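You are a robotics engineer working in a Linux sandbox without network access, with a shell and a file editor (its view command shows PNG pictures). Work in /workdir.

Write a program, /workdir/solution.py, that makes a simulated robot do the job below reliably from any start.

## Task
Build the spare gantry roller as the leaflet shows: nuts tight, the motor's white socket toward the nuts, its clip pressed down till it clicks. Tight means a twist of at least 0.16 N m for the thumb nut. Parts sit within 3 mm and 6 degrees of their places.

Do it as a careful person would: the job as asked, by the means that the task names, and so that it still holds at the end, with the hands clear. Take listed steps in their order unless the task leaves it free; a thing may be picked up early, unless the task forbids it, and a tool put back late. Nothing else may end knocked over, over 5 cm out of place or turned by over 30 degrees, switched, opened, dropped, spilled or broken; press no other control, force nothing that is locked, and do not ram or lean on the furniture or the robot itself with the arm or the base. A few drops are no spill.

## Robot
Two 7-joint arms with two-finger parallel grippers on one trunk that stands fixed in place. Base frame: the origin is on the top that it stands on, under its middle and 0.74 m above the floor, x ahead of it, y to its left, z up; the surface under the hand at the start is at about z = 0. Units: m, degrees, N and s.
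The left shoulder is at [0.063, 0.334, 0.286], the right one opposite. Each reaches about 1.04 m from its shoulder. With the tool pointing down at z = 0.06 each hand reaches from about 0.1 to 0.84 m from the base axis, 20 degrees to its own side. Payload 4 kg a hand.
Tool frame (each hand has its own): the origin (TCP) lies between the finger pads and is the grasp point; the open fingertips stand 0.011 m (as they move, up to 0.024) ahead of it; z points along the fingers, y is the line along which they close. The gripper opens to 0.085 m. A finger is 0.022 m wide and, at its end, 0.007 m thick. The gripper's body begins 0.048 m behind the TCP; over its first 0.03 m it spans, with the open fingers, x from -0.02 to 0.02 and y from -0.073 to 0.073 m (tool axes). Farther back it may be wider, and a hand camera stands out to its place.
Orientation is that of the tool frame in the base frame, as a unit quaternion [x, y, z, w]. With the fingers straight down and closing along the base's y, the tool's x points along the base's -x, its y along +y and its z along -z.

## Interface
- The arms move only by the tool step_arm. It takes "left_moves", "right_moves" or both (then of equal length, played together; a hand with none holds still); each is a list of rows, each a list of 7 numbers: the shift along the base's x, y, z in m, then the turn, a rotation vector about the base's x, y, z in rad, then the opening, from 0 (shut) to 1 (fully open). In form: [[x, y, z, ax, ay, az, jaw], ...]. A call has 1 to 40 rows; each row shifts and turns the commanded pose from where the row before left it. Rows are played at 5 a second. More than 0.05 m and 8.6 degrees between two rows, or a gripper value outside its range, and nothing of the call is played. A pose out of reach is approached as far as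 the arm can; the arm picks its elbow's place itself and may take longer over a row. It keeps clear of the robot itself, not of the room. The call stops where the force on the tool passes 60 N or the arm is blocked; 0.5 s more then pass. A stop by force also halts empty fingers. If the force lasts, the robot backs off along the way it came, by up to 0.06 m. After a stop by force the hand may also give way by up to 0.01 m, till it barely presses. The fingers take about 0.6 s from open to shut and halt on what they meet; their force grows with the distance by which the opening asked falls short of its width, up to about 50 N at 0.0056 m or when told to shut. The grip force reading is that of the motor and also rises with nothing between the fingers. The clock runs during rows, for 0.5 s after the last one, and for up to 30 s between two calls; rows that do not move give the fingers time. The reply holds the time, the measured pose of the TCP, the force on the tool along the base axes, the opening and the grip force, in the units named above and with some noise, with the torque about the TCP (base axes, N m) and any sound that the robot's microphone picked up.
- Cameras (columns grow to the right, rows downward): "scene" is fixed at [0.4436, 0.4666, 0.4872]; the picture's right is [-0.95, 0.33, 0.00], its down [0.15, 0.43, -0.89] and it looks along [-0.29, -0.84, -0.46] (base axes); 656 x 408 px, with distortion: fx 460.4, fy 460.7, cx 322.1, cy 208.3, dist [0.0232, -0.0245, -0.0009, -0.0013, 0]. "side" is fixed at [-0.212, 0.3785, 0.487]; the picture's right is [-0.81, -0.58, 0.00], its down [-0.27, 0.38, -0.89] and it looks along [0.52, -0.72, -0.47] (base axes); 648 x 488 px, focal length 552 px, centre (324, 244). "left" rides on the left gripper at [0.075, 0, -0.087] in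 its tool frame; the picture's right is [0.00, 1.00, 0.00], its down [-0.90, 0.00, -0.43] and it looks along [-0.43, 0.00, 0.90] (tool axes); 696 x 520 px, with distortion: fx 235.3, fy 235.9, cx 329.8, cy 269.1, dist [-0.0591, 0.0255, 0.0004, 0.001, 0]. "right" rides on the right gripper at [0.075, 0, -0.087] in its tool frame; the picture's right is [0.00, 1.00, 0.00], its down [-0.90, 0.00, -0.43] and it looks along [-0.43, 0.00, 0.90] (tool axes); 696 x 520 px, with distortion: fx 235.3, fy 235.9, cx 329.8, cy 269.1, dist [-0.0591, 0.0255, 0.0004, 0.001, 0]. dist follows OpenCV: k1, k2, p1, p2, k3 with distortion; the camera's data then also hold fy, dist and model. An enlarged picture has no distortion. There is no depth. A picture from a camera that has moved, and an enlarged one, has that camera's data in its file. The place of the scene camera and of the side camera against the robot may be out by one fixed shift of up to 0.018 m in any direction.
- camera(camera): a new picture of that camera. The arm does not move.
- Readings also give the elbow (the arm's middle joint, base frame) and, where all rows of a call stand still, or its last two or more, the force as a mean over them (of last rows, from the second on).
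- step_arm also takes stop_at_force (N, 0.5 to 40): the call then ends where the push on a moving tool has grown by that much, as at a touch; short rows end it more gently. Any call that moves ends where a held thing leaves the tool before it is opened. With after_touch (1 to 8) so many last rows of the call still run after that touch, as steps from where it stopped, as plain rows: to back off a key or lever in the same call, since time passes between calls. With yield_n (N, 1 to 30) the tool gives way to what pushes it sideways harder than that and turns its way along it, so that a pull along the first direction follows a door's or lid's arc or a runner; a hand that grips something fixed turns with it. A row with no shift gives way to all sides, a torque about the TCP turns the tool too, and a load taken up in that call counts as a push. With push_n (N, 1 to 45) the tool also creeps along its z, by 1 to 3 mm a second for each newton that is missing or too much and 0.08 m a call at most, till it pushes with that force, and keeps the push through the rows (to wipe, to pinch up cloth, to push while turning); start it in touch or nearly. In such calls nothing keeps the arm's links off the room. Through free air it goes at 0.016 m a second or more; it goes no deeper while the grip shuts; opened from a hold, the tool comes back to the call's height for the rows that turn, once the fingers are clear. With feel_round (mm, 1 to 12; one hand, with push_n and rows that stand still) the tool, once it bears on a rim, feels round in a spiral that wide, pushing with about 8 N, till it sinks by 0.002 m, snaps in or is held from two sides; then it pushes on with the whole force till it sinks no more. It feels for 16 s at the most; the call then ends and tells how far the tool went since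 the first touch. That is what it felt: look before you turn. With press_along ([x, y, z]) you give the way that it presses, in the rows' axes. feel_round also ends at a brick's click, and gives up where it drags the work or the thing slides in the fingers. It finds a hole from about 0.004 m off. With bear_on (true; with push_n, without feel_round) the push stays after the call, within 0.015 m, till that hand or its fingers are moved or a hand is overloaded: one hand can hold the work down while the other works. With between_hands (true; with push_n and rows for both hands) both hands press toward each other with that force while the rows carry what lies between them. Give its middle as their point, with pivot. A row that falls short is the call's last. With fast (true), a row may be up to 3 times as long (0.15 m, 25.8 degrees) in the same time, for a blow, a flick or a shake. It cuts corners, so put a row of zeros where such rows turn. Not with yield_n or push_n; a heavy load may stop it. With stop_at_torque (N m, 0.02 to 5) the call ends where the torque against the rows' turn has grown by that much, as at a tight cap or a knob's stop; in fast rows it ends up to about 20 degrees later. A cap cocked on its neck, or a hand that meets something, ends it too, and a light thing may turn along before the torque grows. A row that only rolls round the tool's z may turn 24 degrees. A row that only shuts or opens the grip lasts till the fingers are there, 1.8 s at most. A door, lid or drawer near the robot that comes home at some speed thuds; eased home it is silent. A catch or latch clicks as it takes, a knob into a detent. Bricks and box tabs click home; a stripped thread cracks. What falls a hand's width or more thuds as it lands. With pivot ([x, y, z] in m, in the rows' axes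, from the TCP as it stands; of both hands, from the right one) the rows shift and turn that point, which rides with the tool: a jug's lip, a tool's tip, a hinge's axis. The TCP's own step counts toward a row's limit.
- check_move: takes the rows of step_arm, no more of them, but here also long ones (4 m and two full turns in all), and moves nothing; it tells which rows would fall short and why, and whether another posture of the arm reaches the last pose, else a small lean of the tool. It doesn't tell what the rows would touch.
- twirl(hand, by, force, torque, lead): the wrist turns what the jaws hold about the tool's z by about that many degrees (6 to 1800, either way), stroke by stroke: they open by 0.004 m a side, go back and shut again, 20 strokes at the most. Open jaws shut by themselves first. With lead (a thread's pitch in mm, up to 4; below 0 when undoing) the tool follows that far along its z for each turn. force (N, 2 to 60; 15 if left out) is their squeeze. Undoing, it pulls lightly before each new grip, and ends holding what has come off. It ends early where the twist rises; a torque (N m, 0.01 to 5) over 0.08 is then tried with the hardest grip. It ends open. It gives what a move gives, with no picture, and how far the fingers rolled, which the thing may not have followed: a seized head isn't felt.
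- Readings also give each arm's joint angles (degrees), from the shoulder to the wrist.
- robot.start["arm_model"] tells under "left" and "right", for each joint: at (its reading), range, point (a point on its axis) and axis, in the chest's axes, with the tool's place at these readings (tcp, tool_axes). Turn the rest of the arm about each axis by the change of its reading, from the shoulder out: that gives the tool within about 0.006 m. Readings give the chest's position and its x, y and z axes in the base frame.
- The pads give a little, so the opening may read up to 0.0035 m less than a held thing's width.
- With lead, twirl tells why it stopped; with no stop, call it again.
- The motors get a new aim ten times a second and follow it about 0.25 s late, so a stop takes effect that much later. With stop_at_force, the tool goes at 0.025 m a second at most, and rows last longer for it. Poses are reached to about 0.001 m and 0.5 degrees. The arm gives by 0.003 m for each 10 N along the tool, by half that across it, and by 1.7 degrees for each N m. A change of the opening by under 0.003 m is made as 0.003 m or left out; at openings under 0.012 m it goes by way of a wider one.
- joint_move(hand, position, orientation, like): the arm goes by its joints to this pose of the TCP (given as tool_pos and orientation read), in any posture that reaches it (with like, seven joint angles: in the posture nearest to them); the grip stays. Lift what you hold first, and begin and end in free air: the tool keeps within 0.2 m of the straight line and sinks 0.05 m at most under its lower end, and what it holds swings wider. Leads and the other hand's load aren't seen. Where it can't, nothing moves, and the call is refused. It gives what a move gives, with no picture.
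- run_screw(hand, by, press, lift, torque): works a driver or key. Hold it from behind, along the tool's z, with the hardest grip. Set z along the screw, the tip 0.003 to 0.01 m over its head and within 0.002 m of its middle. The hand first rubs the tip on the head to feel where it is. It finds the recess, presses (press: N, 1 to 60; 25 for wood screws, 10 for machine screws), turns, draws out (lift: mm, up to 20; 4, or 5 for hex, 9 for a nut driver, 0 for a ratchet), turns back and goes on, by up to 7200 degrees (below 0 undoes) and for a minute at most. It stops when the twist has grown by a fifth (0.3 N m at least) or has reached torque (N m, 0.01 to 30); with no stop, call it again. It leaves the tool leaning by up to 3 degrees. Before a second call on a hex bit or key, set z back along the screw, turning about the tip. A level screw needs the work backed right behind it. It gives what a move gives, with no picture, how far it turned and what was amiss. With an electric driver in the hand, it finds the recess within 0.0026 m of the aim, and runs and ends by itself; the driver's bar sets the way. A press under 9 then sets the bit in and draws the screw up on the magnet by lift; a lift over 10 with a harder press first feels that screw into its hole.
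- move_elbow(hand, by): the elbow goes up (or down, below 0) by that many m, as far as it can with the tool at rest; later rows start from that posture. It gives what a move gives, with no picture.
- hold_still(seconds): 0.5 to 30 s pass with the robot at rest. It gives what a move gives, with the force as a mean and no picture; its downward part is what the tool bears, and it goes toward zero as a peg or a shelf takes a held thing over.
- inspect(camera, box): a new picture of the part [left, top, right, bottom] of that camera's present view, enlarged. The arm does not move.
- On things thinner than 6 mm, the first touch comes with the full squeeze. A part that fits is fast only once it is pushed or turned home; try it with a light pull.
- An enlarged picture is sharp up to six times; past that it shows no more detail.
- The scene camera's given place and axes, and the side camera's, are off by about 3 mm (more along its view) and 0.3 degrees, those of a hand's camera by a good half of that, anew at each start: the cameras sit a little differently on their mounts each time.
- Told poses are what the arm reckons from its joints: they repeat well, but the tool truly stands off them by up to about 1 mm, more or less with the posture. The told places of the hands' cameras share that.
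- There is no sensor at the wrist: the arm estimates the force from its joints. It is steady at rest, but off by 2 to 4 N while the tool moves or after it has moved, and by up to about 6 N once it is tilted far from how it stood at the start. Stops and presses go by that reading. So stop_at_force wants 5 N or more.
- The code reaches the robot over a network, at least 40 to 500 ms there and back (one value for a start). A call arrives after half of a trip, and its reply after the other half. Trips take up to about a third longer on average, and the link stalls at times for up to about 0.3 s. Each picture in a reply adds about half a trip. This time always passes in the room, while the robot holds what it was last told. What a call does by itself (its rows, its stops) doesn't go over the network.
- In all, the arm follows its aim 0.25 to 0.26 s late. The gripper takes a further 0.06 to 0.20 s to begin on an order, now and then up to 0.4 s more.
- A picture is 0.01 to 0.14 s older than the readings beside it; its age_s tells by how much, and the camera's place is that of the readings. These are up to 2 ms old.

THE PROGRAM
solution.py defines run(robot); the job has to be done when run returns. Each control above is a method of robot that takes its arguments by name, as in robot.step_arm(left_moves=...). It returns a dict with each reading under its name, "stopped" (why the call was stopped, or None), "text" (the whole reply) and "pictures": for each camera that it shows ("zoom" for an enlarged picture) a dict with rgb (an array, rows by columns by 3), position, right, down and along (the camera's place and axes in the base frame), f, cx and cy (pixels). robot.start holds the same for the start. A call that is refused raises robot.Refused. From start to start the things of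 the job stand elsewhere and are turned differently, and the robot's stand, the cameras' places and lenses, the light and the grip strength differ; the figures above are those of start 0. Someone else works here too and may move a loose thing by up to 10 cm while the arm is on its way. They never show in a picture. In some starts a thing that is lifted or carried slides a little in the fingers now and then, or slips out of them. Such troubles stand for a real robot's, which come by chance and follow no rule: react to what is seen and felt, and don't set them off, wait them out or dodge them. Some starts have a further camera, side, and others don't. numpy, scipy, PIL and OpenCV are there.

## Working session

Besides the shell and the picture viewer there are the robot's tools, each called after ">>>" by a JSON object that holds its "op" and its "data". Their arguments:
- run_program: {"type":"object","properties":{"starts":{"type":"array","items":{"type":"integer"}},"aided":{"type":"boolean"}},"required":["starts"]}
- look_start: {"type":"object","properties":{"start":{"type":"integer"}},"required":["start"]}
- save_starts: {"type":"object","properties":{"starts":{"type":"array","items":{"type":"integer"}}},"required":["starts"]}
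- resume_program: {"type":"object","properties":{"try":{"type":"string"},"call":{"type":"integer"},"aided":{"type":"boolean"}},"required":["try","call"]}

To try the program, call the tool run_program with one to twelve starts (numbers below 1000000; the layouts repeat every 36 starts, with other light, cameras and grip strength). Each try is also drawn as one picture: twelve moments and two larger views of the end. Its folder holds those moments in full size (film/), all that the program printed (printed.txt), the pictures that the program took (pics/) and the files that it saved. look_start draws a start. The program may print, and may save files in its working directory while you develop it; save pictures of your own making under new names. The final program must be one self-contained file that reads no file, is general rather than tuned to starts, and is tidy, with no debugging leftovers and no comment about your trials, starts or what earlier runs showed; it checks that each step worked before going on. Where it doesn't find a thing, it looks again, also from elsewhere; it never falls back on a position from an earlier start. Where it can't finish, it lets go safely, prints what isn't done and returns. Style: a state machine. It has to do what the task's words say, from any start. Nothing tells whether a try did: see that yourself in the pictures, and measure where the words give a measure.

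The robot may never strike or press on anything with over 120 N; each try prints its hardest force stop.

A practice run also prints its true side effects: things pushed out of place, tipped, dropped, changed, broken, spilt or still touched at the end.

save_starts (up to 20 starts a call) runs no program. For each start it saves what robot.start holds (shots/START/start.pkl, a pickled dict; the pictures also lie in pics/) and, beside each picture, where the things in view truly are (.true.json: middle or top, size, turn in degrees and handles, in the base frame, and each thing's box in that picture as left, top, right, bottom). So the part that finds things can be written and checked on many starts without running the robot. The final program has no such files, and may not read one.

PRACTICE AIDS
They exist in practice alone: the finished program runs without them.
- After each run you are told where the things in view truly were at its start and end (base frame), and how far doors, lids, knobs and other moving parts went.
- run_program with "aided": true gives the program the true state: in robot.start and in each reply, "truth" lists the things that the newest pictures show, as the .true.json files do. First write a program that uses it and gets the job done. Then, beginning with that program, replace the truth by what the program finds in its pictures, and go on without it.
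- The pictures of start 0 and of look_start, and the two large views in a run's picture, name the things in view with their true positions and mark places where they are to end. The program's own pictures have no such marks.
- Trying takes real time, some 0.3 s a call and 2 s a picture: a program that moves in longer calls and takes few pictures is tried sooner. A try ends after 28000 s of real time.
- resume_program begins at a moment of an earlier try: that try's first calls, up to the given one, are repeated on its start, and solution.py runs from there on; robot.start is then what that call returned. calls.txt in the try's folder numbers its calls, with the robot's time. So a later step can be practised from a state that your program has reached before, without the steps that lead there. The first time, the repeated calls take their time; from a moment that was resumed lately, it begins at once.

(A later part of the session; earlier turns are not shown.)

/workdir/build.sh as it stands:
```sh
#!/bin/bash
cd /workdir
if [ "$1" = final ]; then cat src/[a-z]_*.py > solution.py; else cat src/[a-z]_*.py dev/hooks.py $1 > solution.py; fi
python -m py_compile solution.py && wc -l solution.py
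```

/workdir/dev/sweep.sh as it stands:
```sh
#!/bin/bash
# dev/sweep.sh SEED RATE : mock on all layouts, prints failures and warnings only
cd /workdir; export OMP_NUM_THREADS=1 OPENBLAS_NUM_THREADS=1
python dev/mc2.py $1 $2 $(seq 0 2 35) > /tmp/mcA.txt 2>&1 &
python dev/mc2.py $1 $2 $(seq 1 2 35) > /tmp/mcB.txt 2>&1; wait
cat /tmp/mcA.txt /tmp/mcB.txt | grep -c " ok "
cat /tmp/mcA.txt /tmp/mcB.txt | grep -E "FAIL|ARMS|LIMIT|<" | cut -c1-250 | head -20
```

```bash
cd /workdir && diff -ru src_047 src -x __pycache__ | head -400
```

```text
diff -ru -x __pycache__ src_047/e_planning.py src/e_planning.py
--- src_047/e_planning.py	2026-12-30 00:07:44.052598888 +0000
+++ src/e_planning.py	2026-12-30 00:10:06.141635258 +0000
@@ -102,7 +102,6 @@
         self.room, self.hands = room, hands
         self.dice = np.random.default_rng(0)
         self.working = hands[1]
-        self.trails = {hand: [] for hand in hands}  # the postures that each arm has come through
 
     def other(self, hand):
         return next(other for other in self.hands if other is not hand)
@@ -203,8 +202,7 @@
         vias = vias[arm.slack(vias) > 4]
         vias = vias[(arm.chain(vias)[0][:, 7, 2] > 0.15) & (clearance(*arm.balls(vias, balls[::4])) > 0.025)]
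         costs = travel_time(start, vias) + travel_time(goal, vias) + self.dice.uniform(0, 2, len(vias))
-        vias = vias[np.argsort(costs)]
-        for via in [*vias[:40], *self.trails[hand][:-8:-1], *vias[40:80]]:
+        for via in vias[np.argsort(costs)][:80]:
             outward.sort(key=lambda out: len(out) + travel_time(out[-1], via))
             inward.sort(key=lambda back: len(back) + travel_time(back[0], via))
             out = next((out + [via] for out in outward[:4] if passable(out[-1], via)), None)
@@ -213,6 +211,32 @@
                 return out[1:] + back[1:]
             outward += filter(None, [out])
             inward += filter(None, [back])
+        return self.explore(hand, outward, [back[::-1] for back in inward], clearance, balls)
+
+    def explore(self, hand, outward, backward, clearance, balls):
+        """Grows the ways from the start and from the goal toward random postures until two meet; a route or None."""
+        def grown(ways, target):
+            way = min(ways, key=lambda way: norm((way[-1] - target) * (3, 3, 2, 2, 1, 1, 0.3)))
+            for step in np.linspace(way[-1], target, int(abs(target - way[-1]).max() / 25) + 2)[1:]:
+                centres, radii = hand.arm.balls(step, balls)
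+                if (hand.arm.slack(step) < 4 or centres[..., 2].min() < 0.08 or clearance(centres, radii)[0] < 0.015
+                        or not self.passable(hand, clearance, balls, way[-1], step)):
+                    break
+                way = way + [step]
+                ways.append(way)
+            return way
+
+        ends = np.array([outward[0][0], backward[0][0]])
+        for count, target in enumerate(self.dice.uniform(ends.min(0) - 50, ends.max(0) + 50, (500, 7))):
+            meeting = grown(outward if count % 2 else backward, target)[-1]
+            out, back = grown(outward, meeting), grown(backward, meeting)
+            if np.allclose(out[-1], back[-1]):
+                route, rest = out[:1], out[1:] + back[-2::-1]
+                while rest:
+                    leap = next((index for index in range(len(rest) - 1, 0, -1)
+                                 if self.passable(hand, clearance, balls, route[-1], rest[index])), 0)
+                    route, rest = route + [rest[leap]], rest[leap + 1:]
+                return route[1:]
         return None
 
     def stride(self, hand, joints, pose=None, splits=3):
@@ -226,7 +250,6 @@
             self.stride(hand, joints, pose, splits - 1)
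 
     def follow(self, hand, route, last_pose=None):
-        self.trails[hand] += [hand.joints, *route[:-1]]
         for joints in route[:-1]:
             self.stride(hand, joints)
         self.stride(hand, route[-1], last_pose)
diff -ru -x __pycache__ src_047/f_bench.py src/f_bench.py
--- src_047/f_bench.py	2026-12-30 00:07:44.052538208 +0000
+++ src/f_bench.py	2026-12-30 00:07:44.071156481 +0000
@@ -7,6 +7,7 @@
 WORK_AREA = np.array([(-0.34, -0.6), (0.38, 0.54)])     # in the jig's frame
 ON_SIDE = turn("y", -90)
 ON_HEAD = turn("x", 180)
+ON_LEG = turn("x", 90)
 RESTS = {
     PLATE: [shift(z=8.2 * MM)],
     MOTOR: [shift(z=28 * MM), shift(z=21 * MM) @ ON_SIDE @ turn("z", 180)],
@@ -20,7 +21,7 @@
     PLATE: [],
     MOTOR: [shift(z=21 * MM) @ ON_SIDE @ turn("z", roll) for roll in (90, -90)]
     + [shift(z=20.8 * MM) @ turn("y", -81.3), shift(z=48 * MM) @ ON_HEAD],
-    CLIP: [np.eye(4)],
+    CLIP: [np.eye(4), shift(z=24.65 * MM) @ ON_LEG, shift(z=CLIP_TOP * MM) @ ON_HEAD],
     WHEEL: [shift(z=17 * MM) @ ON_SIDE],
     NUT: [shift(z=13.6 * MM) @ ON_SIDE, shift(z=12.4 * MM) @ turn("y", -57), shift(z=9 * MM) @ ON_HEAD],
     IDLER: [shift(z=8.4 * MM) @ ON_SIDE],
@@ -123,6 +124,10 @@
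     return cKDTree(points) if len(points) else None
 
 
+def lowest_point(shape, pose):
+    return min(solid.corners[:, 2].min() for solid in shape.placed(pose))
+
+
 def is_upright(pose):
     return abs(pose[2, 2]) > 0.8
 
@@ -138,6 +143,15 @@
     return np.arange(0, 360 if shape in (PLATE, MOTOR, CLIP, NUT) else 180, step)
 
 
+def lookalikes(shape, pose):
+    """The poses that are easily taken for this one: a clip that stands tall may be any way up."""
+    if shape is not CLIP or abs(pose[2, 0]) > 0.5:
+        return [pose]
+    middle = shift(z=CLIP_TOP * MM / 2)
+    rolled = [pose @ middle @ turn("x", roll) @ inverse(middle) for roll in (0, 90, 180, 270)]
+    return [shift(z=lowest_point(shape, pose) - lowest_point(shape, other)) @ other for other in rolled]
+
+
 def best_of(fits):
     return max(fits, key=lambda found: found.score)
 
diff -ru -x __pycache__ src_047/g_grips.py src/g_grips.py
--- src_047/g_grips.py	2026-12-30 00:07:44.054271609 +0000
+++ src/g_grips.py	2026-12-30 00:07:44.072201912 +0000
@@ -39,9 +39,9 @@
                  yaw, side * pitch, 20, spare=8) for yaw in yaws for pitch in (30, 48) for side in (1, -1)]
 
 
-def laid_down(grips, z=0):
-    """The grips from above for a part that lies on its side, about the point z on its axis."""
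-    return [replace(hold, pose=shift(z=z * MM) @ inverse(ON_SIDE) @ hold.pose, cost=hold.cost + 12) for hold in grips]
+def laid_down(grips, z=0, way=ON_SIDE):
+    """The grips from above for a part that lies this way, about the point z on its axis."""
+    return [replace(hold, pose=shift(z=z * MM) @ inverse(way) @ hold.pose, cost=hold.cost + 12) for hold in grips]
 
 
 def lying_ring_grips(radius, half_height):
@@ -71,7 +71,9 @@
     + [grip(42, (np.sign(pitch) * -3, 0, 15), yaw, pitch, 8, 24) for yaw in (90, 270) for pitch in (65, -65, 90, -90)],
     CLIP: [grip(49.3, (0, 0, 38), 0, 0, 8, 14)] + laid_down(leaning_grips(4, -3, (90, 270), spare=16), CLIP_TOP - 2)
     + [grip(49.3, (-side * depth, 0, z), 0, side * pitch, 8 * (side > 0), 14) for side in (1, -1)
-       for pitch, depth, z in ((45, 0, 38), (65, 3, 36), (90, 6, 36), (115, 3, 40), (135, 0, 44))],
+       for pitch, depth, z in ((45, 0, 38), (65, 3, 36), (90, 6, 36), (115, 3, 40), (135, 0, 44))]
+    + [grip(49.3, (0, 0, 40), 0, pitch, 12, 14) for pitch in (135, -135, 180)]
+    + laid_down([grip(CLIP_TOP, (0, 0, 16), 0, pitch, spare=14) for pitch in (45, -45, 0)], CLIP_TOP / 2, ON_LEG),
 }
 
 DRAG_STANCES = (    # costs and poses of the shut fingertips on a ring's top: flat, on a short edge or on a long one
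@@ -106,10 +108,6 @@
     return turned + [twin @ ON_HEAD for twin in turned if shape in (WHEEL, IDLER, SPACER)]
 
 
-def lowest_point(shape, pose):
-    return min(solid.corners[:, 2].min() for solid in shape.placed(pose))
-
-
 def lean_of(tool):
     return np.arccos(np.clip(-tool[2, 2], -1, 1)) / DEG
 
diff -ru -x __pycache__ src_047/h_lookout.py src/h_lookout.py
--- src_047/h_lookout.py	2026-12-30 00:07:44.052724948 +0000
+++ src/h_lookout.py	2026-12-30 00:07:44.072040812 +0000
@@ -112,7 +112,7 @@
         """A loose part's fit from close by; it may lie higher than was thought, or lean."""
         view = self.close_look(hand, part.shape, part.pose, 0.012)
         blockers = self.room.small_things(part)
-        found = pin_down(view, part.shape, part.pose, 0.008, blockers)
+        found = best_of(pin_down(view, part.shape, pose, 0.008, blockers) for pose in lookalikes(part.shape, part.pose))
         if found.support < 0.65 or lowest_point(part.shape, part.pose) > 0.004:
             other = loose_fit(view, part.shape, found.pose, blockers, (-13, -5, 0, 5, 12), 18)
             if other.score > found.score + 0.05 and lowest_point(part.shape, other.pose) > -2 * MM:
```

```bash
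cd /workdir && nproc && cat dev/drops3.py && cat dev/quick.py && cat resume.sh && cat dev/hooks.py | head -80 && ls runs | tail -20
```

```text
2
# practice only: lets the big parts fall over the jig
import os as _os, collections as _co
_R = np.random.default_rng(int(_tm.time() * 1000) % 100000 + _os.getpid())
_COUNT = _co.Counter(); _TIMES = {MOTOR: 4, CLIP: 5, PLATE: 7}
_bring = Job.bring
def bring(self):
    shape = self.plan.part.shape
    if _COUNT[shape] >= _TIMES.get(shape, 0) or not self.plan.to_seat: return _bring(self)
    _COUNT[shape] += 1; hand = self.hand; self.setbacks = 0; self.room.tried.clear()
    _bring(self)
    a = _R.uniform(0, 2 * np.pi); d = np.array([np.cos(a), np.sin(a) * 1.3, 0])
    goal = nudged(hand.order, np.r_[d * _R.uniform(0.0, 0.08) + (0, 0, 0.015), _R.normal(size=3) * (.12, .12, .5)])
    q, ok = hand.arm.solve(hand.joints[None], shift(*-0.02 * d) @ goal)
    if self.room.gauge(self.plan.part)(*hand.arm.balls(q, gripper(70)[1]))[0] < 0.012 or hand.arm.slack(q)[0] < 3: goal, d = hand.order, 0 * d
    hand.move((goal, 0.02))
    hand.jaws(hand.gap + 0.008)
    hand.play(hand.rows(hand.order, shift(*-0.02 * d) @ hand.order, 0.01) + hand.still(2))
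    hand.set_gap(0)
    say('DROP', shape.name, xyy(hand.pose @ self.in_hand), 'seat', xyy(self.seat))
    raise Trouble("dropped on purpose")
Job.bring = bring
PATIENCE = 5
# only the third nut is run down
_run_down = Job.run_down
def run_down(self):
    if self.wanted(NUT) > 1:
        self.withdraw(self.plan.place, 0.02)
        part = self.plan.part; part.pose, part.seated = shift(z=0.0065) @ self.seat, True
        self.todo.pop(0); self.setbacks, self.unfinished = 0, None
        return self.choose
    return _run_down(self)
Job.run_down = run_down
#!/bin/bash
# ./resume.sh RUN CALL [extra.py]: builds a solution that goes on from that checkpoint
cd /workdir
f=$(ls runs/$1*/cp_$2_*.z | head -1); echo $f
python - "$f" > dev/_resume.py <<'X'
import sys, base64
print("\n_BLOB = %r" % base64.b64encode(open(sys.argv[1],'rb').read()))
print("""
def _run(robot):
    import base64
    job, state = _load(base64.b64decode(_BLOB), robot)
    _go(job, state)
def _go(job, state):
    if hasattr(job, 'work'): return job.work(getattr(job, state))
    state = getattr(job, state)
    while state: state = state()
""")
X
cat $3 /dev/null >> dev/_resume.py
./build.sh dev/_resume.py


# DEV HOOKS
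import pickle as _pk, time as _tm, traceback as _tb
np.set_printoptions(precision=4, suppress=True, linewidth=200)
_LOG = []; _T0 = _tm.time()
def say(*a):
    if not _LOG: _LOG.append(open('log.txt', 'w'))
    print(*a, file=_LOG[0], flush=True)
def xyy(T): return (T[:3,3]*1000).round(1).tolist()+[round(float(np.degrees(np.arctan2(T[1,0],T[0,0]))),1),round(float(np.degrees(np.arccos(np.clip(T[2,2],-1,1)))),1)]
_N = [0, None]
_call = Link.call
def call(self, control, **k):
    cpu = _tm.process_time() - (_N[1] or _tm.process_time())
    try: r = _call(self, control, **k)
    except Trouble as e:
        say('REFUSED', e, k.get('position'), np.round(k.get('like', 0))); _N[1] = _tm.process_time(); raise
    _N[0] += 1; R = self.readings
    h = k.get('hand') or k.get('camera') or ('left' if 'left_moves' in k else 'right' if 'right_moves' in k else None)
    line = '#%d t%.1f r%.0f cpu%.1f %s %s' % (_N[0], R['time_s'], _tm.time() - _T0, cpu, control, h or '')
    if control not in ('camera', 'inspect', 'hold_still'):
        rows = k.get(h + '_moves')
        line += ' ' + str({a: b for a, b in k.items() if a not in ('hand', 'position', 'orientation', 'like', h + '_moves')} or '')
        if rows: line += ' %drows d%s jaw%.1f' % (len(rows), (np.array(rows)[:, :3].sum(0) * 1000).round(1), rows[-1][6] * 85.3)
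        line += ' -> %s F%s gap%.1f gf%.0f q%s' % ((np.array(R[h + '_tool_pos']) * 1000).round(1), R[h + '_force'], R[h + '_finger_gap'] * 1000, R[h + '_grasp_force'], np.round(R[h + '_joint angles']).astype(int))
        if 'like' in k: line += ' off%.0f' % abs(np.array(k['like']) - R[h + '_joint angles']).max()
    extra = [l for l in r['text'].split('\n') if l.strip() and not l.startswith(('time_s', 'left_', 'right_', 'chest', 'stopped')) and (control == 'twirl' or 'joints allow' not in l)]
    if control not in ('camera', 'inspect'): line += ' | ' + ' / '.join(extra) if extra else ''
    if control == 'step_arm' and (r.get('stopped') or 23 < rows[-1][6] * 85.3 < 26 or 27 < R[h + '_finger_gap'] * 1e3 < 29): line += ' T%s' % R[h + '_wrist_torque']
    if r.get('stopped'): line += ' STOP:' + (str(r['stopped'])[:19] + ' touch' if 'as much as was asked' in r['stopped'] and control == 'step_arm' else str(r['stopped']))
    say(line); _N[1] = _tm.process_time()
    return r
Link.call = call
_V = {}
_pic = Hand.picture
def picture(self, window=None, blockers=()):
    v = _pic(self, window, blockers); v.number = _N[0]
    _V[v.number] = dict(hand=self.name, camera=self.camera, pose=v.pose, bench=v.bench, tool=self.pose, gap=self.gap, blockers=[b.corners for b in blockers],
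                        joints=self.joints, zoom=window is not None, parts=[(p.shape.name, p.pose, p.seated) for p in _JOB[0].room.parts], jig=_JOB[0].room.jig)
    return v
Hand.picture = picture
_FITS = []
_fit = fit
def fit(views, shape, guess, slack, reaches, blockers=()):
    f = _fit(views, shape, guess, slack, reaches, blockers)
    _FITS.append(([getattr(v, 'number', 0) for v in views], shape.name, guess, f.pose, f.support, f.colour, f.seen))
    return f
_JOB = []
_init = Job.__init__
def init(self, robot):
    _JOB.append(self); _init(self, robot)
Job.__init__ = init
_CHECKPOINTS = ('choose', 'aim', 'tighten', 'press', 'seek', 'recover')
def _named():
    d = {('shape', x.name): x for x in (JIG, BOARD, BASE, LEAFLET, *STOCK)}
    d.update({('grip', sh.name, i): g for sh in GRIPS for i, g in enumerate(GRIPS[sh])})
    d.update({('class', k): v for k, v in globals().items() if isinstance(v, type) and v.__module__ == Job.__module__})
    return d
def _save(job, state):
    import io, zlib
    ids = {id(v): k for k, v in _named().items()}; ids[id(job.link.robot)] = ('robot',)
    ids.update({id(h.first_view.rgb): ('none',) for h in job.hands}); ids.update({id(h.first_view.tones): ('dict',) for h in job.hands})
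    if 'pictures' in job.link.readings: ids[id(job.link.readings['pictures'])] = ('dict',)
    class P(_pk.Pickler):
        def persistent_id(self, o): return ids.get(id(o))
        def reducer_override(self, o):
            if type(o).__name__ == 'method': return (str, (o.__name__,))
            return NotImplemented
    b = io.BytesIO()
    try: P(b).dump((job, state, _N[0]))
    except Exception as e: say('no checkpoint', e); return
    open('cp_%d_%s.z' % (_N[0], state), 'wb').write(zlib.compress(b.getvalue()))
def _load(blob, robot):
    import io, zlib
    named = _named()
    class U(_pk.Unpickler):
        def persistent_load(self, k): return {'robot': robot, 'none': None, 'dict': {}}[k[0]] if len(k) == 1 else named[k]
    job, state, n = U(io.BytesIO(zlib.decompress(blob))).load()
    _JOB.append(job); _N[0] = n
    job.room.__dict__.setdefault('tried', []); job.room.__dict__.setdefault('unsure', [])
044_start2260
044_start2301
045_start2136
045_start2178
046_start3031
046_start3072
046_start3122
046_start3152
046_start3174
046_start3223
046_start3242
046_start3285
047_start3316
047_start3353
047_start3392
047_start3430
047_start3469
047_start3506
047_start3543
047_start3581
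```

```bash
cd /workdir && cat src/i_job.py
```

```text
# ---------------------------------------------------------------- the job

PATIENCE = 12       # setbacks with one part before the job is given up
NUT_TWIST = 0.25    # N m that must be felt; tight is 0.16
NUT_TRAVEL = 6.9 * MM
NUT_LEAD = 1.25 * MM / 360
NUT_GAP = 0.035     # of the fingers between two strokes


class Job:
    """The state machine. Each state is a method that returns the next one."""

    def __init__(self, robot):
        self.link = Link(robot)
        self.hands = [Hand(name, self.link) for name in HANDS]
        self.room = Room()
        self.planner = Planner(self.room, self.hands)
        self.lookout = Lookout(self.planner)
        self.todo = [(shape, seat) for shape, places in STEPS for seat in places]
        self.surveyed, self.setbacks = False, 0
        self.plan = None
        self.in_hand = None     # the held part's pose in the tool's frame
        self.goal = None        # the pose in which it is to be let go
        self.turned = 0         # degrees that the present nut has gone down its bolt
        self.last_seen = None   # where a part was before it went missing
        self.unfinished = None  # the state that goes on with a part that is on the jig already

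    def work(self, state):
        while state:
            try:
                state = state()
            except (Trouble, ValueError) as trouble:
                print(f"{state.__name__}: {trouble}")
                self.setbacks += 1
                state = self.recover if self.setbacks <= PATIENCE else self.give_up

    # -- what the states need to know

    @property
    def hand(self):
        return self.planner.working

    @property
    def seat(self):
        return self.next_seat(self.todo[0][0])

    def next_seat(self, shape):
        return self.room.jig @ next(seat for each, seat in self.todo if each is shape)

    def wanted(self, shape):
        return sum(each is shape for each, _ in self.todo)

    def loose(self, shape):
        parts = [part for part in self.room.parts if part.shape is shape and not part.seated]
        return sorted(parts, key=lambda part: -part.score)[:self.wanted(shape)]

    def missing(self, least_score=0.0):
        return [shape for shape in STOCK
                if sum(part.score > least_score for part in self.loose(shape)) < self.wanted(shape)]

    def holding(self):
        hand = self.hand
        return (self.in_hand is not None and hand.gap > hand.jaw * FULL_GAP + 0.5 * MM
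                and abs(hand.gap - self.plan.grip.width) < 4 * MM)

    def lose(self, part):
        self.room.parts = [other for other in self.room.parts if other is not part]
        self.last_seen, self.unfinished = part.pose[:3, 3], None

    def doubt(self, part):
        self.room.ghosts.append(part)
        self.lose(part)

    def drop_surplus(self, *places):
        """Forgets sightings near these places that exceed the stock of their kind; tells whether there were any."""
        surplus = [part for part in self.room.parts if not part.seated and part not in self.loose(part.shape)
                   and any(norm((part.pose - place)[:2, 3]) < 0.12 for place in places)]
        self.room.parts = [part for part in self.room.parts if part not in surplus]
        return bool(surplus)

    def tactics(self):
        return Tactics(self.planner, {hand: self.planner.change_cost(hand) for hand in self.hands})

    def clearing(self, part):
        """A plan to set aside a loose part that keeps the hands from this one, or None."""
        everything = self.room.parts
        for other in [other for shape in STOCK for other in self.loose(shape) if other is not part]:
            if norm((other.pose - part.pose)[:2, 3]) < 0.12:
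                self.room.parts = [each for each in everything if each is not other]
                helps = self.tactics().choose([part], self.seat)
                self.room.parts = everything
                seat = self.next_seat(other.shape)
                plan = helps and self.tactics().detour(other, other.pose, seat, GRIPS[other.shape])
                if plan:
                    return plan
        return None

    def entry(self):
        """How far over its goal the held part first has to fit."""
        shape = self.plan.part.shape
        if not self.plan.to_seat:
            return 0.005
        if shape in (MOTOR, CLIP):
            return 0.0092 if shape is MOTOR else 0.048
        return (PIN_TIP if shape is IDLER else BOLT_TIP) * MM - lowest_point(shape, self.goal)

    def withdraw(self, reach, rise=0.0):
        """Takes the hand straight back as far as the reach's hover, or higher."""
        hand, way = self.hand, reach.hover[:3, 3] - reach.tool[:3, 3]
        share = (reach.hover[2, 3] - hand.order[2, 3]) / way[2]
        if share > 0:
            hover = shift(*share * way) @ hand.order
            hand.move((shift(*0.08 * share * way) @ hand.order, 0.003), (hover, 0.02), (shift(z=rise) @ hover, 0.025))

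    # -- finding

    def orient(self):
        """Finds the jig, the leaflet and the walls before an arm comes down."""
        room = self.room
        near = [hand.first_view for hand in self.hands]
        fixed = [View(picture) for name, picture in self.link.robot.start["pictures"].items() if name not in HANDS]
        room.jig = find_jig(near + fixed)
        for step in ((-0.06, 0.1, 0.05), (0, -0.2, 0), (-0.08, 0.1, 0.05)):
            if room.jig is None:
                for hand in self.hands[::1 if step[1] > 0 else -1]:
                    hand.move((shift(*step) @ hand.order, 0.025))
                near = [hand.picture() for hand in self.hands]
                room.jig = find_jig(near)
        if room.jig is None:
            return self.give_up
        for view, hand in zip(near, self.hands):
            learn_bench(view, room.jig)
            hand.first_view.bench = view.bench
        room.furniture = [find_leaflet(near, room.jig), NEXT_WORKPLACE.moved(room.jig)]
        for view in near:
            view.blockers += room.furniture
        room.walls = find_walls(near, room.jig)
        return self.survey

    def survey(self):
        """Lists the parts on the bench and maps what else stands there."""
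        cells = self.lookout.bench_cells(0.03)
        weights = np.exp(-((carry(inverse(self.room.jig), cells)[:, :2] / (0.4, 0.6)) ** 2).sum(1))
        views = []
        for station in range(7):
            if station < 3 or self.missing(0.52 if station < 5 else 0):
                views += self.lookout.look_around(cells, weights, STOCK, fallen=station > 4)
        self.room.clutter = map_clutter(views, self.room)
        self.room.unsure = [solid for part in self.loose(PLATE) for solid in part.solids()]
        self.surveyed = True
        return self.choose

    def seek(self):
        """Looks for a missing part: first around where it was, then farther and farther off."""
        cells = self.lookout.bench_cells(0.02)
        middle = self.room.jig[:3, 3] if self.last_seen is None else self.last_seen
        spread = norm((cells - middle)[:, :2])
        weights = np.exp(-(spread / 0.12) ** 2) + 0.02 * np.exp(-spread / 0.3)
        shape, self.last_seen = self.todo[0][0], None
        shapes = [each for each in STOCK if each is shape or each in self.missing()]
        for station in range(7):
            self.lookout.look_around(cells, weights, shapes, 0.25 if station < 2 else 0.33, fallen=True)
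            if shape not in self.missing(0.62 - 0.04 * station):
                return self.choose
        raise Trouble(f"no {shape.name} is to be seen")

    # -- fetching

    def choose(self):
        if not self.todo:
            return self.finish
        self.plan = None
        parts = self.loose(self.todo[0][0])
        if not parts or self.last_seen is not None:
            return self.seek
        parts = [part for part in parts if self.room.on_jig(part.pose) and self.setbacks < PATIENCE / 2] or parts
        parts.sort(key=lambda part: norm(part.pose[:3, 3] - self.hand.pose[:3, 3]))
        self.plan = self.tactics().choose(parts, self.seat)
        if self.plan is None and any(overlap(ghost, parts[0]) for ghost in self.room.ghosts):
            self.plan = self.clearing(parts[0])
        if self.plan is None:
            self.room.trim_clutter(parts[0])
            if not self.drop_surplus(parts[0].pose, self.seat):
                self.doubt(parts[0])
            raise Trouble(f"no way to take the {parts[0].shape.name}")
        return self.approach

    def approach(self):
        plan, part = self.plan, self.plan.part
        self.lookout.take_up(plan.hand, plan.grip.opening)
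        self.room.tried.append(plan.pick.tool)
        self.planner.travel(plan.hand, plan.pick, later=[plan.place.joints])
        found = self.lookout.locate(plan.hand, part)
        if found.score < 0.5 and found.support * found.seen < 0.7:
            self.doubt(part)
            raise Trouble(f"the {part.shape.name} is not where it was")
        change, correction = step_between(part.pose, found.pose), found.pose @ inverse(part.pose)
        part.pose = found.pose
        if (abs(change) > leeway(6, 6, 6, 8)).any():
            self.room.tried.pop()
            self.setbacks += 0.5
            return self.choose if self.setbacks <= PATIENCE else self.give_up
        plan.pick.tool, plan.pick.hover = correction @ plan.pick.tool, correction @ plan.pick.hover
        return self.pick if plan.grip.width else self.drag

    def drag(self):
        plan, hand = self.plan, self.hand
        way = (plan.place.tool - plan.pick.tool)[:2, 3]
        self.lose(plan.part)
        try:
            if hand.feel((shift(z=0.004) @ plan.pick.tool, 0.005), (shift(z=-0.005) @ plan.pick.tool, 0.001)):
                hand.play(hand.still(3) + hand.rows(hand.order, shift(*way) @ hand.order, 0.003), push_n=8)
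        finally:
            self.withdraw(plan.pick, 0.015)
        self.setbacks += 1
        return self.seek if self.setbacks <= PATIENCE else self.give_up

    def pick(self):
        plan, hand = self.plan, self.hand
        tool, hover = plan.pick.tool, plan.pick.hover
        try:
            if hand.feel((shift(*0.7 * (hover - tool)[:3, 3]) @ tool, 0.005), (tool, 0.005), force=8):
                if hand.pose[2, 3] - tool[2, 3] > 0.004:
                    raise Trouble("the fingers met something")
                rise = 0.002 + fingertip(plan.grip.width) - fingertip(plan.grip.opening)
                hand.move((shift(z=hand.pose[2, 3] + rise - hand.order[2, 3]) @ hand.order, 0.003))
            self.in_hand, self.link.clicked = inverse(plan.grip.pose), False
            hand.set_gap(0)
            if not self.holding():
                self.in_hand = None
                hand.set_gap(plan.grip.opening)
                self.lose(plan.part)
                raise Trouble(f"the fingers did not get the {plan.part.shape.name}")
        finally:
            self.withdraw(plan.pick, 0.015)
        return self.bring

    def bring(self):
        plan, hand, place = self.plan, self.hand, self.plan.place
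        self.room.tried.append(place.tool)
        sides = (SWEEP, -SWEEP) if plan.part.shape is NUT and plan.to_seat else ()
        later = [hand.arm.rolled(place.joints, place.tool, np.linspace(0, side, 8))[-1] for side in sides]
        self.planner.travel(hand, place, plan.part, self.in_hand, later)
        return self.aim

    # -- seating

    def aim(self):
        """Measures the part in the fingers and its seat with one camera from one place."""
        plan, hand, shape = self.plan, self.hand, self.plan.part.shape
        held = self.lookout.in_fingers(hand, shape, self.in_hand)
        if held.support > 0.35:
            self.in_hand = held.pose
        self.goal = plan.place.tool @ inverse(plan.grip.pose)
        if plan.to_seat:
            jig = self.lookout.jig_from(hand, shape.placed(hand.pose @ self.in_hand))
            mouth = np.r_[self.goal[:2, 3], BOLT_TIP * MM]
            offset = carry(jig @ inverse(self.room.jig), mouth) - mouth
            self.goal = nudged(self.goal, np.r_[offset, 0, 0, spin_to(self.room.jig, jig) * DEG])
        return self.insert

    def insert(self):
        plan, hand, shape = self.plan, self.hand, self.plan.part.shape
        tool, entry = self.goal @ inverse(self.in_hand), self.entry()
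        height = hand.order[2, 3] - tool[2, 3]
        legs = [(max(height - 0.004, entry + 0.008), 5), (entry + 0.002, 5), (entry - 0.003, 2)]
        legs += [(0.003, 5)] * bool(entry > 0.008) + [(-0.001, 2)]
        hand.feel(*((shift(z=rise) @ tool, pace * MM) for rise, pace in legs))
        if plan.to_seat and shape is NUT:
            return self.start_nut
        allowed = {PLATE: 0.0025, MOTOR: 0.0025, CLIP: 0.0035}.get(shape, max(entry - 0.006, 0.0025))
        if plan.to_seat and hand.pose[2, 3] - tool[2, 3] > allowed:
            hand.play(hand.still(3), push_n=8, feel_round=3, press_along=[0, 0, -1])
        if hand.pose[2, 3] - tool[2, 3] > (allowed if plan.to_seat else 0.006):
            self.room.unsure += shape.placed(self.goal)
            raise Trouble(f"the {shape.name} does not go down")
        return self.release

    def start_nut(self):
        """Turns the held nut about its bolt, with a light push, until it is on the thread."""
        hand = self.hand
        miss = (hand.pose @ self.in_hand)[2, 3] - NUT_TRAVEL - self.goal[2, 3]
        if abs(miss) > 0.003:
            raise Trouble("the nut is not on the bolt's tip")
        self.goal = self.plan.part.pose = shift(z=miss) @ self.goal
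        onward = self.nut_range()[1]
        pushed = inverse(self.goal) @ shift(z=-1.2 * MM) @ hand.order
        hand.move(*((self.goal @ turn("z", -angle) @ pushed, 0.005) for angle in range(0, onward + 1, 8)))
        self.in_hand, self.turned, self.unfinished = None, onward, self.revisit
        hand.set_gap(NUT_GAP)
        return self.run_down

    def nut_rise(self):
        return max(NUT_TRAVEL - self.turned * NUT_LEAD, 0)

    def nut_range(self):
        lowest = shift(z=max(self.nut_rise() - 2 * SWEEP * NUT_LEAD, 0)) @ self.plan.place.tool
        return self.planner.roll_range(self.hand, self.plan.part, lowest, NUT_GAP)

    def stroke(self, gap, most, steps):
        """Takes a new grip on the nut and turns it on, the last of the way in these steps.

        Gives how far the fingers rode up and down its lobes, as they do once it stands fast, and the greatest twist.
        """
        hand = self.hand
        back, onward = self.nut_range()
        angle = min(onward - back, most)
        if angle <= sum(steps):
            raise Trouble("no room to turn the nut")
        middle = shift(z=self.nut_rise()) @ self.goal @ self.plan.grip.pose
        start = middle @ turn("z", onward - angle)
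        hand.check(hand.play(hand.roll(onward - angle - spin_to(middle, hand.order))
                             + hand.rows(despun(hand.order, start), start, 0.005)))
        rows = hand.jaws(gap) + hand.rows(start, shift(z=-angle * NUT_LEAD) @ start, 0.005)
        gaps, twists = [], []
        for step in (angle - sum(steps), *steps):
            hand.check(hand.play(rows + hand.roll(step)))
            rows, self.turned = [], self.turned + step
            gaps.append(hand.gap)
            twists.append(hand.reading("wrist_torque")[2])
        hand.set_gap(NUT_GAP)
        if abs(gaps[-1] - self.plan.grip.width) > 1.8 * MM:
            raise Trouble("the fingers lost the nut")
        return np.ptp(gaps), max(twists)

    def run_down(self):
        """Spins the nut down in a light grip, which slips before it can do harm."""
        share = self.turned * NUT_LEAD / NUT_TRAVEL
        if share > 1.3:
            raise Trouble("the nut does not come down")
        ripple, _ = self.stroke(0.0255, 2 * SWEEP, (12, 12) if share > 0.75 else ())
        return self.tighten if ripple > 0.15 * MM or share > 1 else self.run_down

    def tighten(self):
        """Turns the nut in a firm grip, and if need be in the hardest, until it withstands the twist."""
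        for gap in (0.0235, 0, 0):
            ripple, twist = self.stroke(gap, 48, (6,) * 7)
            if ripple < 0.45 * MM:
                return self.run_down
            if twist > NUT_TWIST:
                print(f"A nut stands fast at a twist of {twist:.2f} N m.")
                self.withdraw(self.plan.place, 0.02)
                return self.verify
        raise Trouble("the nut does not come tight")

    def revisit(self):
        """Backs off a nut that is on its bolt, sees how far down it is, and comes to it again."""
        plan, hand = self.plan, self.hand
        hand.set_gap(NUT_GAP)
        self.withdraw(plan.place, 0.02)
        self.planner.travel(hand, plan.place)
        rise = self.lookout.on_bolt(hand, plan.part, self.goal)
        if rise is None:
            self.lose(plan.part)
            raise Trouble("the nut is off its bolt")
        self.turned = (NUT_TRAVEL - np.clip(rise, 0, NUT_TRAVEL)) / NUT_LEAD
        tool = shift(z=self.nut_rise()) @ self.goal @ plan.grip.pose
        if hand.feel((shift(z=0.02) @ tool, 0.005), (tool, 0.003)):
            raise Trouble("the fingers met something")
        return self.run_down

    def release(self):
        plan, hand = self.plan, self.hand
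        self.in_hand, plan.part.pose = None, self.goal
        if plan.to_seat:
            self.unfinished = self.press if plan.part.shape is CLIP else self.verify
        hand.set_gap(plan.grip.opening)
        self.withdraw(plan.place, 0.02)
        if plan.to_seat:
            return self.unfinished
        self.setbacks += 1
        return self.choose if self.setbacks <= PATIENCE else self.give_up

    def press(self):
        """Presses on the clip with the shut fingertips, harder and harder, until it is heard to click."""
        top = shift(*self.goal[:3, 3]) @ shift(z=CLIP_TOP * MM + fingertip(0))
        tools = [top @ turn("z", yaw) @ POINT_DOWN for yaw in range(0, 360, 30)]
        options = [(self.planner.change_cost(hand), hand, tool) for tool in tools for hand in self.hands]
        hand, reach = self.planner.quickest(options, 0.04)
        self.lookout.take_up(hand, 0)
        self.planner.travel(hand, reach)
        try:
            hand.feel((reach.tool, 0.003))
            for force in (15, 25, 35, 45):
                if not self.link.clicked and hand.pose[2, 3] - reach.tool[2, 3] < 0.007:
                    hand.play(hand.still(8), push_n=force)
        finally:
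            self.withdraw(reach, 0.02)
        hand.set_gap(FULL_GAP)
        return self.verify

    def verify(self):
        part = self.plan.part
        if not self.lookout.on_seat(self.hand, part, self.seat):
            if part.shape is not NUT:
                askew = self.lookout.caught(self.hand, part, self.seat)
                if askew is None:
                    self.lose(part)
                else:
                    part.pose, self.unfinished = askew, None
            raise Trouble(f"the {part.shape.name} is not on its seat")
        if part.shape is CLIP and not self.link.clicked:
            raise Trouble("the clip has not clicked")
        part.pose, part.seated = self.seat, True
        self.room.parts = [other for other in self.room.parts if other.seated or not overlap(other, part)]
        self.todo.pop(0)
        self.room.tried.clear()
        self.setbacks, self.unfinished = 0, None
        return self.choose

    # -- setbacks and endings

    def recover(self):
        """Gets the hand clear, and goes on from what it still holds."""
        plan, hand = self.plan, self.hand
        if not self.surveyed:
            return self.orient if self.room.jig is None else self.survey
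        if self.in_hand is None:
            return self.unfinished or self.choose
        at_seat = plan.to_seat and norm((hand.pose @ self.in_hand - self.seat)[:2, 3]) < 0.01
        if not self.holding():
            plan.part.pose, self.in_hand = hand.pose @ self.in_hand, None
            self.withdraw(plan.place if at_seat else plan.pick, 0.02)
            hand.set_gap(plan.grip.opening)
            if at_seat:
                plan.part.pose = shift(z=NUT_TRAVEL * (plan.part.shape is NUT)) @ self.seat
                return self.verify
            self.lose(plan.part)
            return self.seek
        if norm((hand.pose - plan.place.tool)[:2, 3]) < 0.03:
            self.withdraw(plan.place)
        tactics, seat = Tactics(self.planner, {hand: 0}), self.next_seat(plan.part.shape)
        onward = tactics.transfer(plan.part, None, seat, [plan.grip], True) if plan.to_seat else None
        if onward is None or self.setbacks % 4 > 2:
            onward = tactics.detour(plan.part, None, seat, [plan.grip]) or onward
        self.plan = replace(onward, pick=plan.pick) if onward else plan
        return self.bring

    def finish(self):
        with contextlib.suppress(Trouble):
            self.hand.move((shift(z=0.05) @ self.hand.order, 0.02))
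        print("The clip has clicked; the gantry roller is built.")

    def give_up(self):
        """Lowers whatever is held until it rests, lets go, and tells what is left to do."""
        hand = self.hand
        with contextlib.suppress(Trouble, ValueError):
            if self.holding():
                start = hand.order
                hand.feel((shift(z=-lowest_point(self.plan.part.shape, start @ self.in_hand)) @ start, 0.005))
                hand.set_gap(self.plan.grip.opening)
                hand.move((start, 0.02))
            elif self.unfinished == self.revisit:
                hand.set_gap(NUT_GAP)
                self.withdraw(self.plan.place, 0.02)
        print("Not done:", ", ".join(shape.name for shape, _ in self.todo))


def run(robot):
    job = Job(robot)
    job.work(job.orient)
```

```bash
cd /workdir && (dev/sweep.sh 21 0.05 > /tmp/sweep21.txt 2>&1 &) ; sed -n 80,140p dev/hooks.py; cat src/d_arms.py | head -150
```

```text
    job.room.__dict__.setdefault('tried', []); job.room.__dict__.setdefault('unsure', [])
    for h in job.hands: h.first_view.tones = {}
    job.link.readings.update(robot.start)
    if isinstance(getattr(job, 'unfinished', None), str): job.unfinished = getattr(job, job.unfinished)
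    return job, state
_U = [1e3, 1e3, 1e3, 57.3, 57.3, 57.3]
def _d(a, b): return (step_between(a, b) * _U).round(1)
def _f(f): return 'sup%.2f col%.2f seen%.2f' % (f.support, f.colour, f.seen)
def _wrap(cls, name):
    f = getattr(cls, name)
    def g(self, *a, **k):
        if cls is Job:
            say('==', name)
            if name in _CHECKPOINTS: _save(self, name)
        before = a[1].pose if name == 'locate' else None
        try: r = f(self, *a, **k)
        except Trouble as e:
            if cls is Job: say('TROUBLE in', name, ':', e)
            raise
        if name == 'calibrate': say('mount', _d(np.eye(4), inverse(CAMERA) @ a[0].camera), 'jig', xyy(self.room.jig))
        if name in ('choose', 'recover') and self.plan and r in (self.approach, self.bring):
            p = self.plan; say('plan', p.part.shape.name, xyy(p.part.pose), p.hand.name, 'pitch', p.grip.pitch, 'cost %.1f pick %.1f place %.1f' % (p.cost, p.pick.cost, p.place.cost), p.pick.joints.round(), p.place.joints.round(), '' if p.to_seat else 'ASIDE %s' % xyy(p.place.tool @ inverse(p.grip.pose)))
        if name == 'locate': say('locate', a[1].shape.name, xyy(r.pose), _d(before, r.pose), _f(r))
        if name == 'in_fingers': say('held', a[1].name, _d(a[2], r.pose), _f(r))
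 
        if name == 'jig_from': say('seat', _d(self.room.jig, r), 'sup%.2f seen%.2f' % (_FITS[-1][4], _FITS[-1][6]))
        if name == 'shows_seated':
            b = _FITS[-1]; say('on_seat', a[1].shape.name, r, _d(a[2], b[3]), np.round(b[4:], 2))
        if name in ('run_down', 'tighten', 'start_nut'): say('turned %.0f real %.0f' % (self.turned, _tm.time() - _T0), xyy(self.hand.order))
        if name == 'insert': say('inserted', _d(self.goal @ inverse(self.in_hand), self.hand.pose), 'entry %.1f' % (self.entry() * 1e3))
        if name in ('survey', 'seek'):
            say('parts', '; '.join('%s %d,%d,%d/%d %.2f' % (p.shape.name, *xyy(p.pose)[:3], xyy(p.pose)[4], p.score) for p in self.room.parts if not p.seated))
        return r
    g.__name__ = name
    setattr(cls, name, g)
for _n in 'orient survey seek choose approach drag pick bring aim insert start_nut run_down tighten revisit release press verify recover finish give_up'.split():
    if hasattr(Job, _n): _wrap(Job, _n)
for _n in 'calibrate locate in_fingers jig_from shows_seated'.split(): _wrap(Lookout, _n)
_run = run
def run(robot):
    try: _run(robot)
    except Exception:
        say(_tb.format_exc()); print('CRASH', _tb.format_exc()[-150:])
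    finally:
        j = _JOB[0]
        import resource; say('MAXRSS', resource.getrusage(resource.RUSAGE_SELF).ru_maxrss // 1024)
        _pk.dump(dict(views=_V, fits=_FITS, jig=j.room.jig, furniture=[s.corners for s in j.room.furniture], walls=[s.corners for s in j.room.walls],
                      clutter=None if j.room.clutter is None else j.room.clutter.data, parts=[(p.shape.name, p.pose, p.score, p.seated) for p in j.room.parts]), open('dump.pkl', 'wb'))


# ---------------------------------------------------------------- the robot

class Trouble(Exception):
    """A step did not work out."""


class Refusal(Trouble):
    """The robot would not make a move."""


FULL_GAP = 0.0853
POINT_DOWN = np.diag([-1.0, 1, -1, 1])
CAMERA = shift(0.075, 0, -0.087) @ turn("y", -25.46) @ turn("z", 90)    # in the tool's frame, as built
STAR = unit(np.array([way for way in itertools.product((-1.0, 0, 1), repeat=3) if any(way)]))
WRIST_BALLS = np.array(
    [(0, 0, z, 44) for z in (-112, -135, -160, -190, -220, -250, -280)] + [(-41, 0, z, 19) for z in (-86, -101, -116)]
    + [(81, 0, -97, 24), (55, 0, -100, 18)] + [(58, y, z, 27) for y in (-26, 0, 26) for z in (-140, -165)]) * MM


def fingertip(gap):
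    """How far the fingertips stand ahead of the TCP."""
    return 0.011 + 0.93 * (np.sqrt(0.057 ** 2 - (gap / 2 - 0.005) ** 2) - 0.0429)


@functools.lru_cache(maxsize=None)
def gripper(gap_mm):
    """The gripper at an opening, in the tool frame: as solids and as balls (x, y, z, radius)."""
    inner, tip, link = gap_mm / 2, fingertip(gap_mm * MM) / MM, 62 + 11 * gap_mm / 85
    sections = np.array([(11, inner, inner + 7, tip), (11, inner, inner + 7, tip - 5),
                         (11, inner, inner + 12, tip - 7), (11, inner, inner + 18, tip - 34),
                         (15, inner + 2, inner + 28, tip - 42), (19, 8, link, -65), (19, 0, link, -90)])
    solids, balls = [box(-20, 20, -40, 40, -92, -48)], [WRIST_BALLS]
    for side, (lower, upper) in itertools.product((1, -1), zip(sections, sections[1:])):
        ends = [raised(rectangle(-half, half, y0, y1), z) * (1, side, 1) * MM for half, y0, y1, z in (lower, upper)]
        solids.append(Solid(np.vstack(ends)))
        spacing, radius = (6, 0) if upper[3] > tip - 35 else (14, 2 * MM)
        for share in np.arange(0, 1, 1 / np.ceil((lower[3] - upper[3]) / spacing / 1.5)):
            corners = ends[0] + share * (ends[1] - ends[0])
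            for a, b in zip(corners, np.roll(corners, 1, 0)):
                points = np.linspace(a, b, int(np.ceil(norm(b - a) / MM / spacing)), endpoint=False)
                balls.append(raised(points, radius))
    return solids, np.vstack(balls)


def rod(start, end, radius):
    return Solid(np.vstack([start + radius * STAR, end + radius * STAR]))


def turns(axis, angles):
    skew = np.cross(np.eye(3), axis)
    angles = np.asarray(angles)[..., None, None]
    return np.eye(3) + np.sin(angles) * skew + (1 - np.cos(angles)) * (skew @ skew)


class Arm:
    """The kinematics of one arm. Joint angles are in degrees, one posture to a row."""

    def __init__(self, model, chest):
        points = np.array([*model["point"], model["tcp"]]) + chest
        axes, tool = unit(np.array(model["axis"], float)), np.array(model["tool_axes"]).T
        for j, angle in enumerate(model["at"]):
            back = turns(axes[j], -angle * DEG)
            points[j + 1:] = (points[j + 1:] - points[j]) @ back.T + points[j]
            axes[j + 1:] = axes[j + 1:] @ back.T
            tool = back @ tool
        self.points, self.axes, self.tool = points, axes.round(), tool.round()
        self.limits = np.array(model["range"])
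        self.shoulder = np.array([*points[0, :2], points[1, 2]])
        self.upper, self.fore, self.wrist = np.diff(points[1::2, 2])

    def chain(self, joints):
        """The joints' places with the TCP last, the joints' axes, and the tool's axes."""
        joints = np.atleast_2d(joints) * DEG
        spin, places, axes = np.eye(3), [np.tile(self.points[0], (len(joints), 1))], []
        for j in range(7):
            spin = spin @ turns(self.axes[j], joints[:, j])
            axes.append(spin @ self.axes[j])
            places.append(places[-1] + spin @ (self.points[j + 1] - self.points[j]))
        return np.stack(places, 1), np.stack(axes, 1), spin @ self.tool

    def tool_pose(self, joints):
        places, _, tools = self.chain(joints)
        return frame(tools[0], places[0, 7])

    def solve(self, joints, pose):
        """The postures nearest to the given ones that reach the pose, and whether they do."""
        for _ in range(5):
            places, axes, tools = self.chain(joints)
            spin = Rotation.from_matrix(pose[:3, :3] @ tools.transpose(0, 2, 1)).as_rotvec()
            error = np.c_[pose[:3, 3] - places[:, 7], spin]
            rates = np.concatenate([np.cross(axes, places[:, 7:] - places[:, :7]), axes], 2)
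            normal = rates.transpose(0, 2, 1) @ rates + 1e-5 * np.eye(6)
            joints = joints + (rates @ np.linalg.solve(normal, error[..., None]))[..., 0] / DEG
        return joints, norm(error) < 2e-3

    def postures(self, pose, swivels=np.arange(-60, 61, 12.0)):
        """Elbow-up postures for the pose, and how far each swings the elbow aside."""
        span = pose[:3, 3] - pose[:3, 2] * self.wrist - self.shoulder
        length, along = norm(span), unit(span)
        if not self.upper - self.fore + 0.01 < length < self.upper + self.fore - 0.012:
            return np.zeros((0, 7)), np.zeros(0)
        ahead = (self.upper ** 2 - self.fore ** 2 + length ** 2) / (2 * length)
        side = unit(np.cross((0, 0, 1), along))
        aside = np.outer(np.cos(swivels * DEG), np.cross(along, side)) + np.outer(np.sin(swivels * DEG), side)
        elbows = np.tile(ahead * along + np.sqrt(self.upper ** 2 - ahead ** 2) * aside, (2, 1))
        lean = np.repeat((1, -1), len(swivels))
        y_axis, z_axis = np.eye(3)[1:]
        first = np.arctan2(lean * elbows[:, 1], lean * elbows[:, 0])
        second = lean * np.arccos(np.clip(elbows[:, 2] / self.upper, -1, 1))
        spin = turns(z_axis, first) @ turns(y_axis, second)
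        fore = np.einsum("nji,nj->ni", spin, span - elbows)
        third, fourth = np.arctan2(fore[:, 1], fore[:, 0]), np.arccos(np.clip(fore[:, 2] / self.fore, -1, 1))
        rest = (spin @ turns(z_axis, third) @ turns(y_axis, fourth)).transpose(0, 2, 1) @ pose[:3, :3] @ self.tool.T
        joints = np.c_[first, second, third, fourth, np.arctan2(rest[:, 1, 2], rest[:, 0, 2]),
                       np.arccos(np.clip(rest[:, 2, 2], -1, 1)), np.arctan2(rest[:, 2, 1], -rest[:, 2, 0])]
        joints, reached = self.solve(joints / DEG * self.axes.sum(1), pose)
        keep = reached & (self.slack(joints) > 1.5) & (abs(joints[:, 2]) < 120)
        return joints[keep], abs(np.tile(swivels, 2))[keep]

    def rolled(self, joints, pose, rolls):
        """The postures that the arm picks by itself while the tool rolls from the pose through these angles."""
        postures = [joints[None]]
        for roll in rolls:
            postures.append(self.solve(postures[-1], pose @ turn("z", roll))[0])
        return np.vstack(postures)[1:]

    def slack(self, joints, margins=0):
        return (np.minimum(joints - self.limits[:, 0], self.limits[:, 1] - joints) - margins).min(-1)

    def balls(self, joints, tool_balls):
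        """Centres and radii of balls that cover the links and the given balls of the tool."""
        places, _, tools = self.chain(joints)
        links = [places[:, a] + share * (places[:, b] - places[:, a])
                 for a, b, shares in ((1, 3, (0.45, 0.6, 0.75, 0.88, 1)), (3, 5, (0.17, 0.34, 0.5, 0.67, 0.84, 1)))
                 for share in shares]
        held = tool_balls[:, :3] @ tools.transpose(0, 2, 1) + places[:, 7:]
        radii = np.r_[0.06, 0.06, 0.064, 0.07, 0.075, 0.07, 0.06, 0.055, 0.055, 0.06, 0.062, tool_balls[:, 3]]
        return np.concatenate([np.stack(links, 1), held], 1), radii

    def solids(self, joints):
        places, _, tools = self.chain(joints)
        shoulder, elbow, wrist, tcp = places[0, 1::2]
        ahead, camera = tools[0, :, 2], tools[0, :, 0]
        return [rod(shoulder, elbow, 0.066), rod(elbow, wrist, 0.06), rod(wrist, tcp - 0.1 * ahead, 0.05),
                rod(tcp - 0.15 * ahead + 0.03 * camera, tcp - 0.04 * ahead, 0.075)]


class Link:
```

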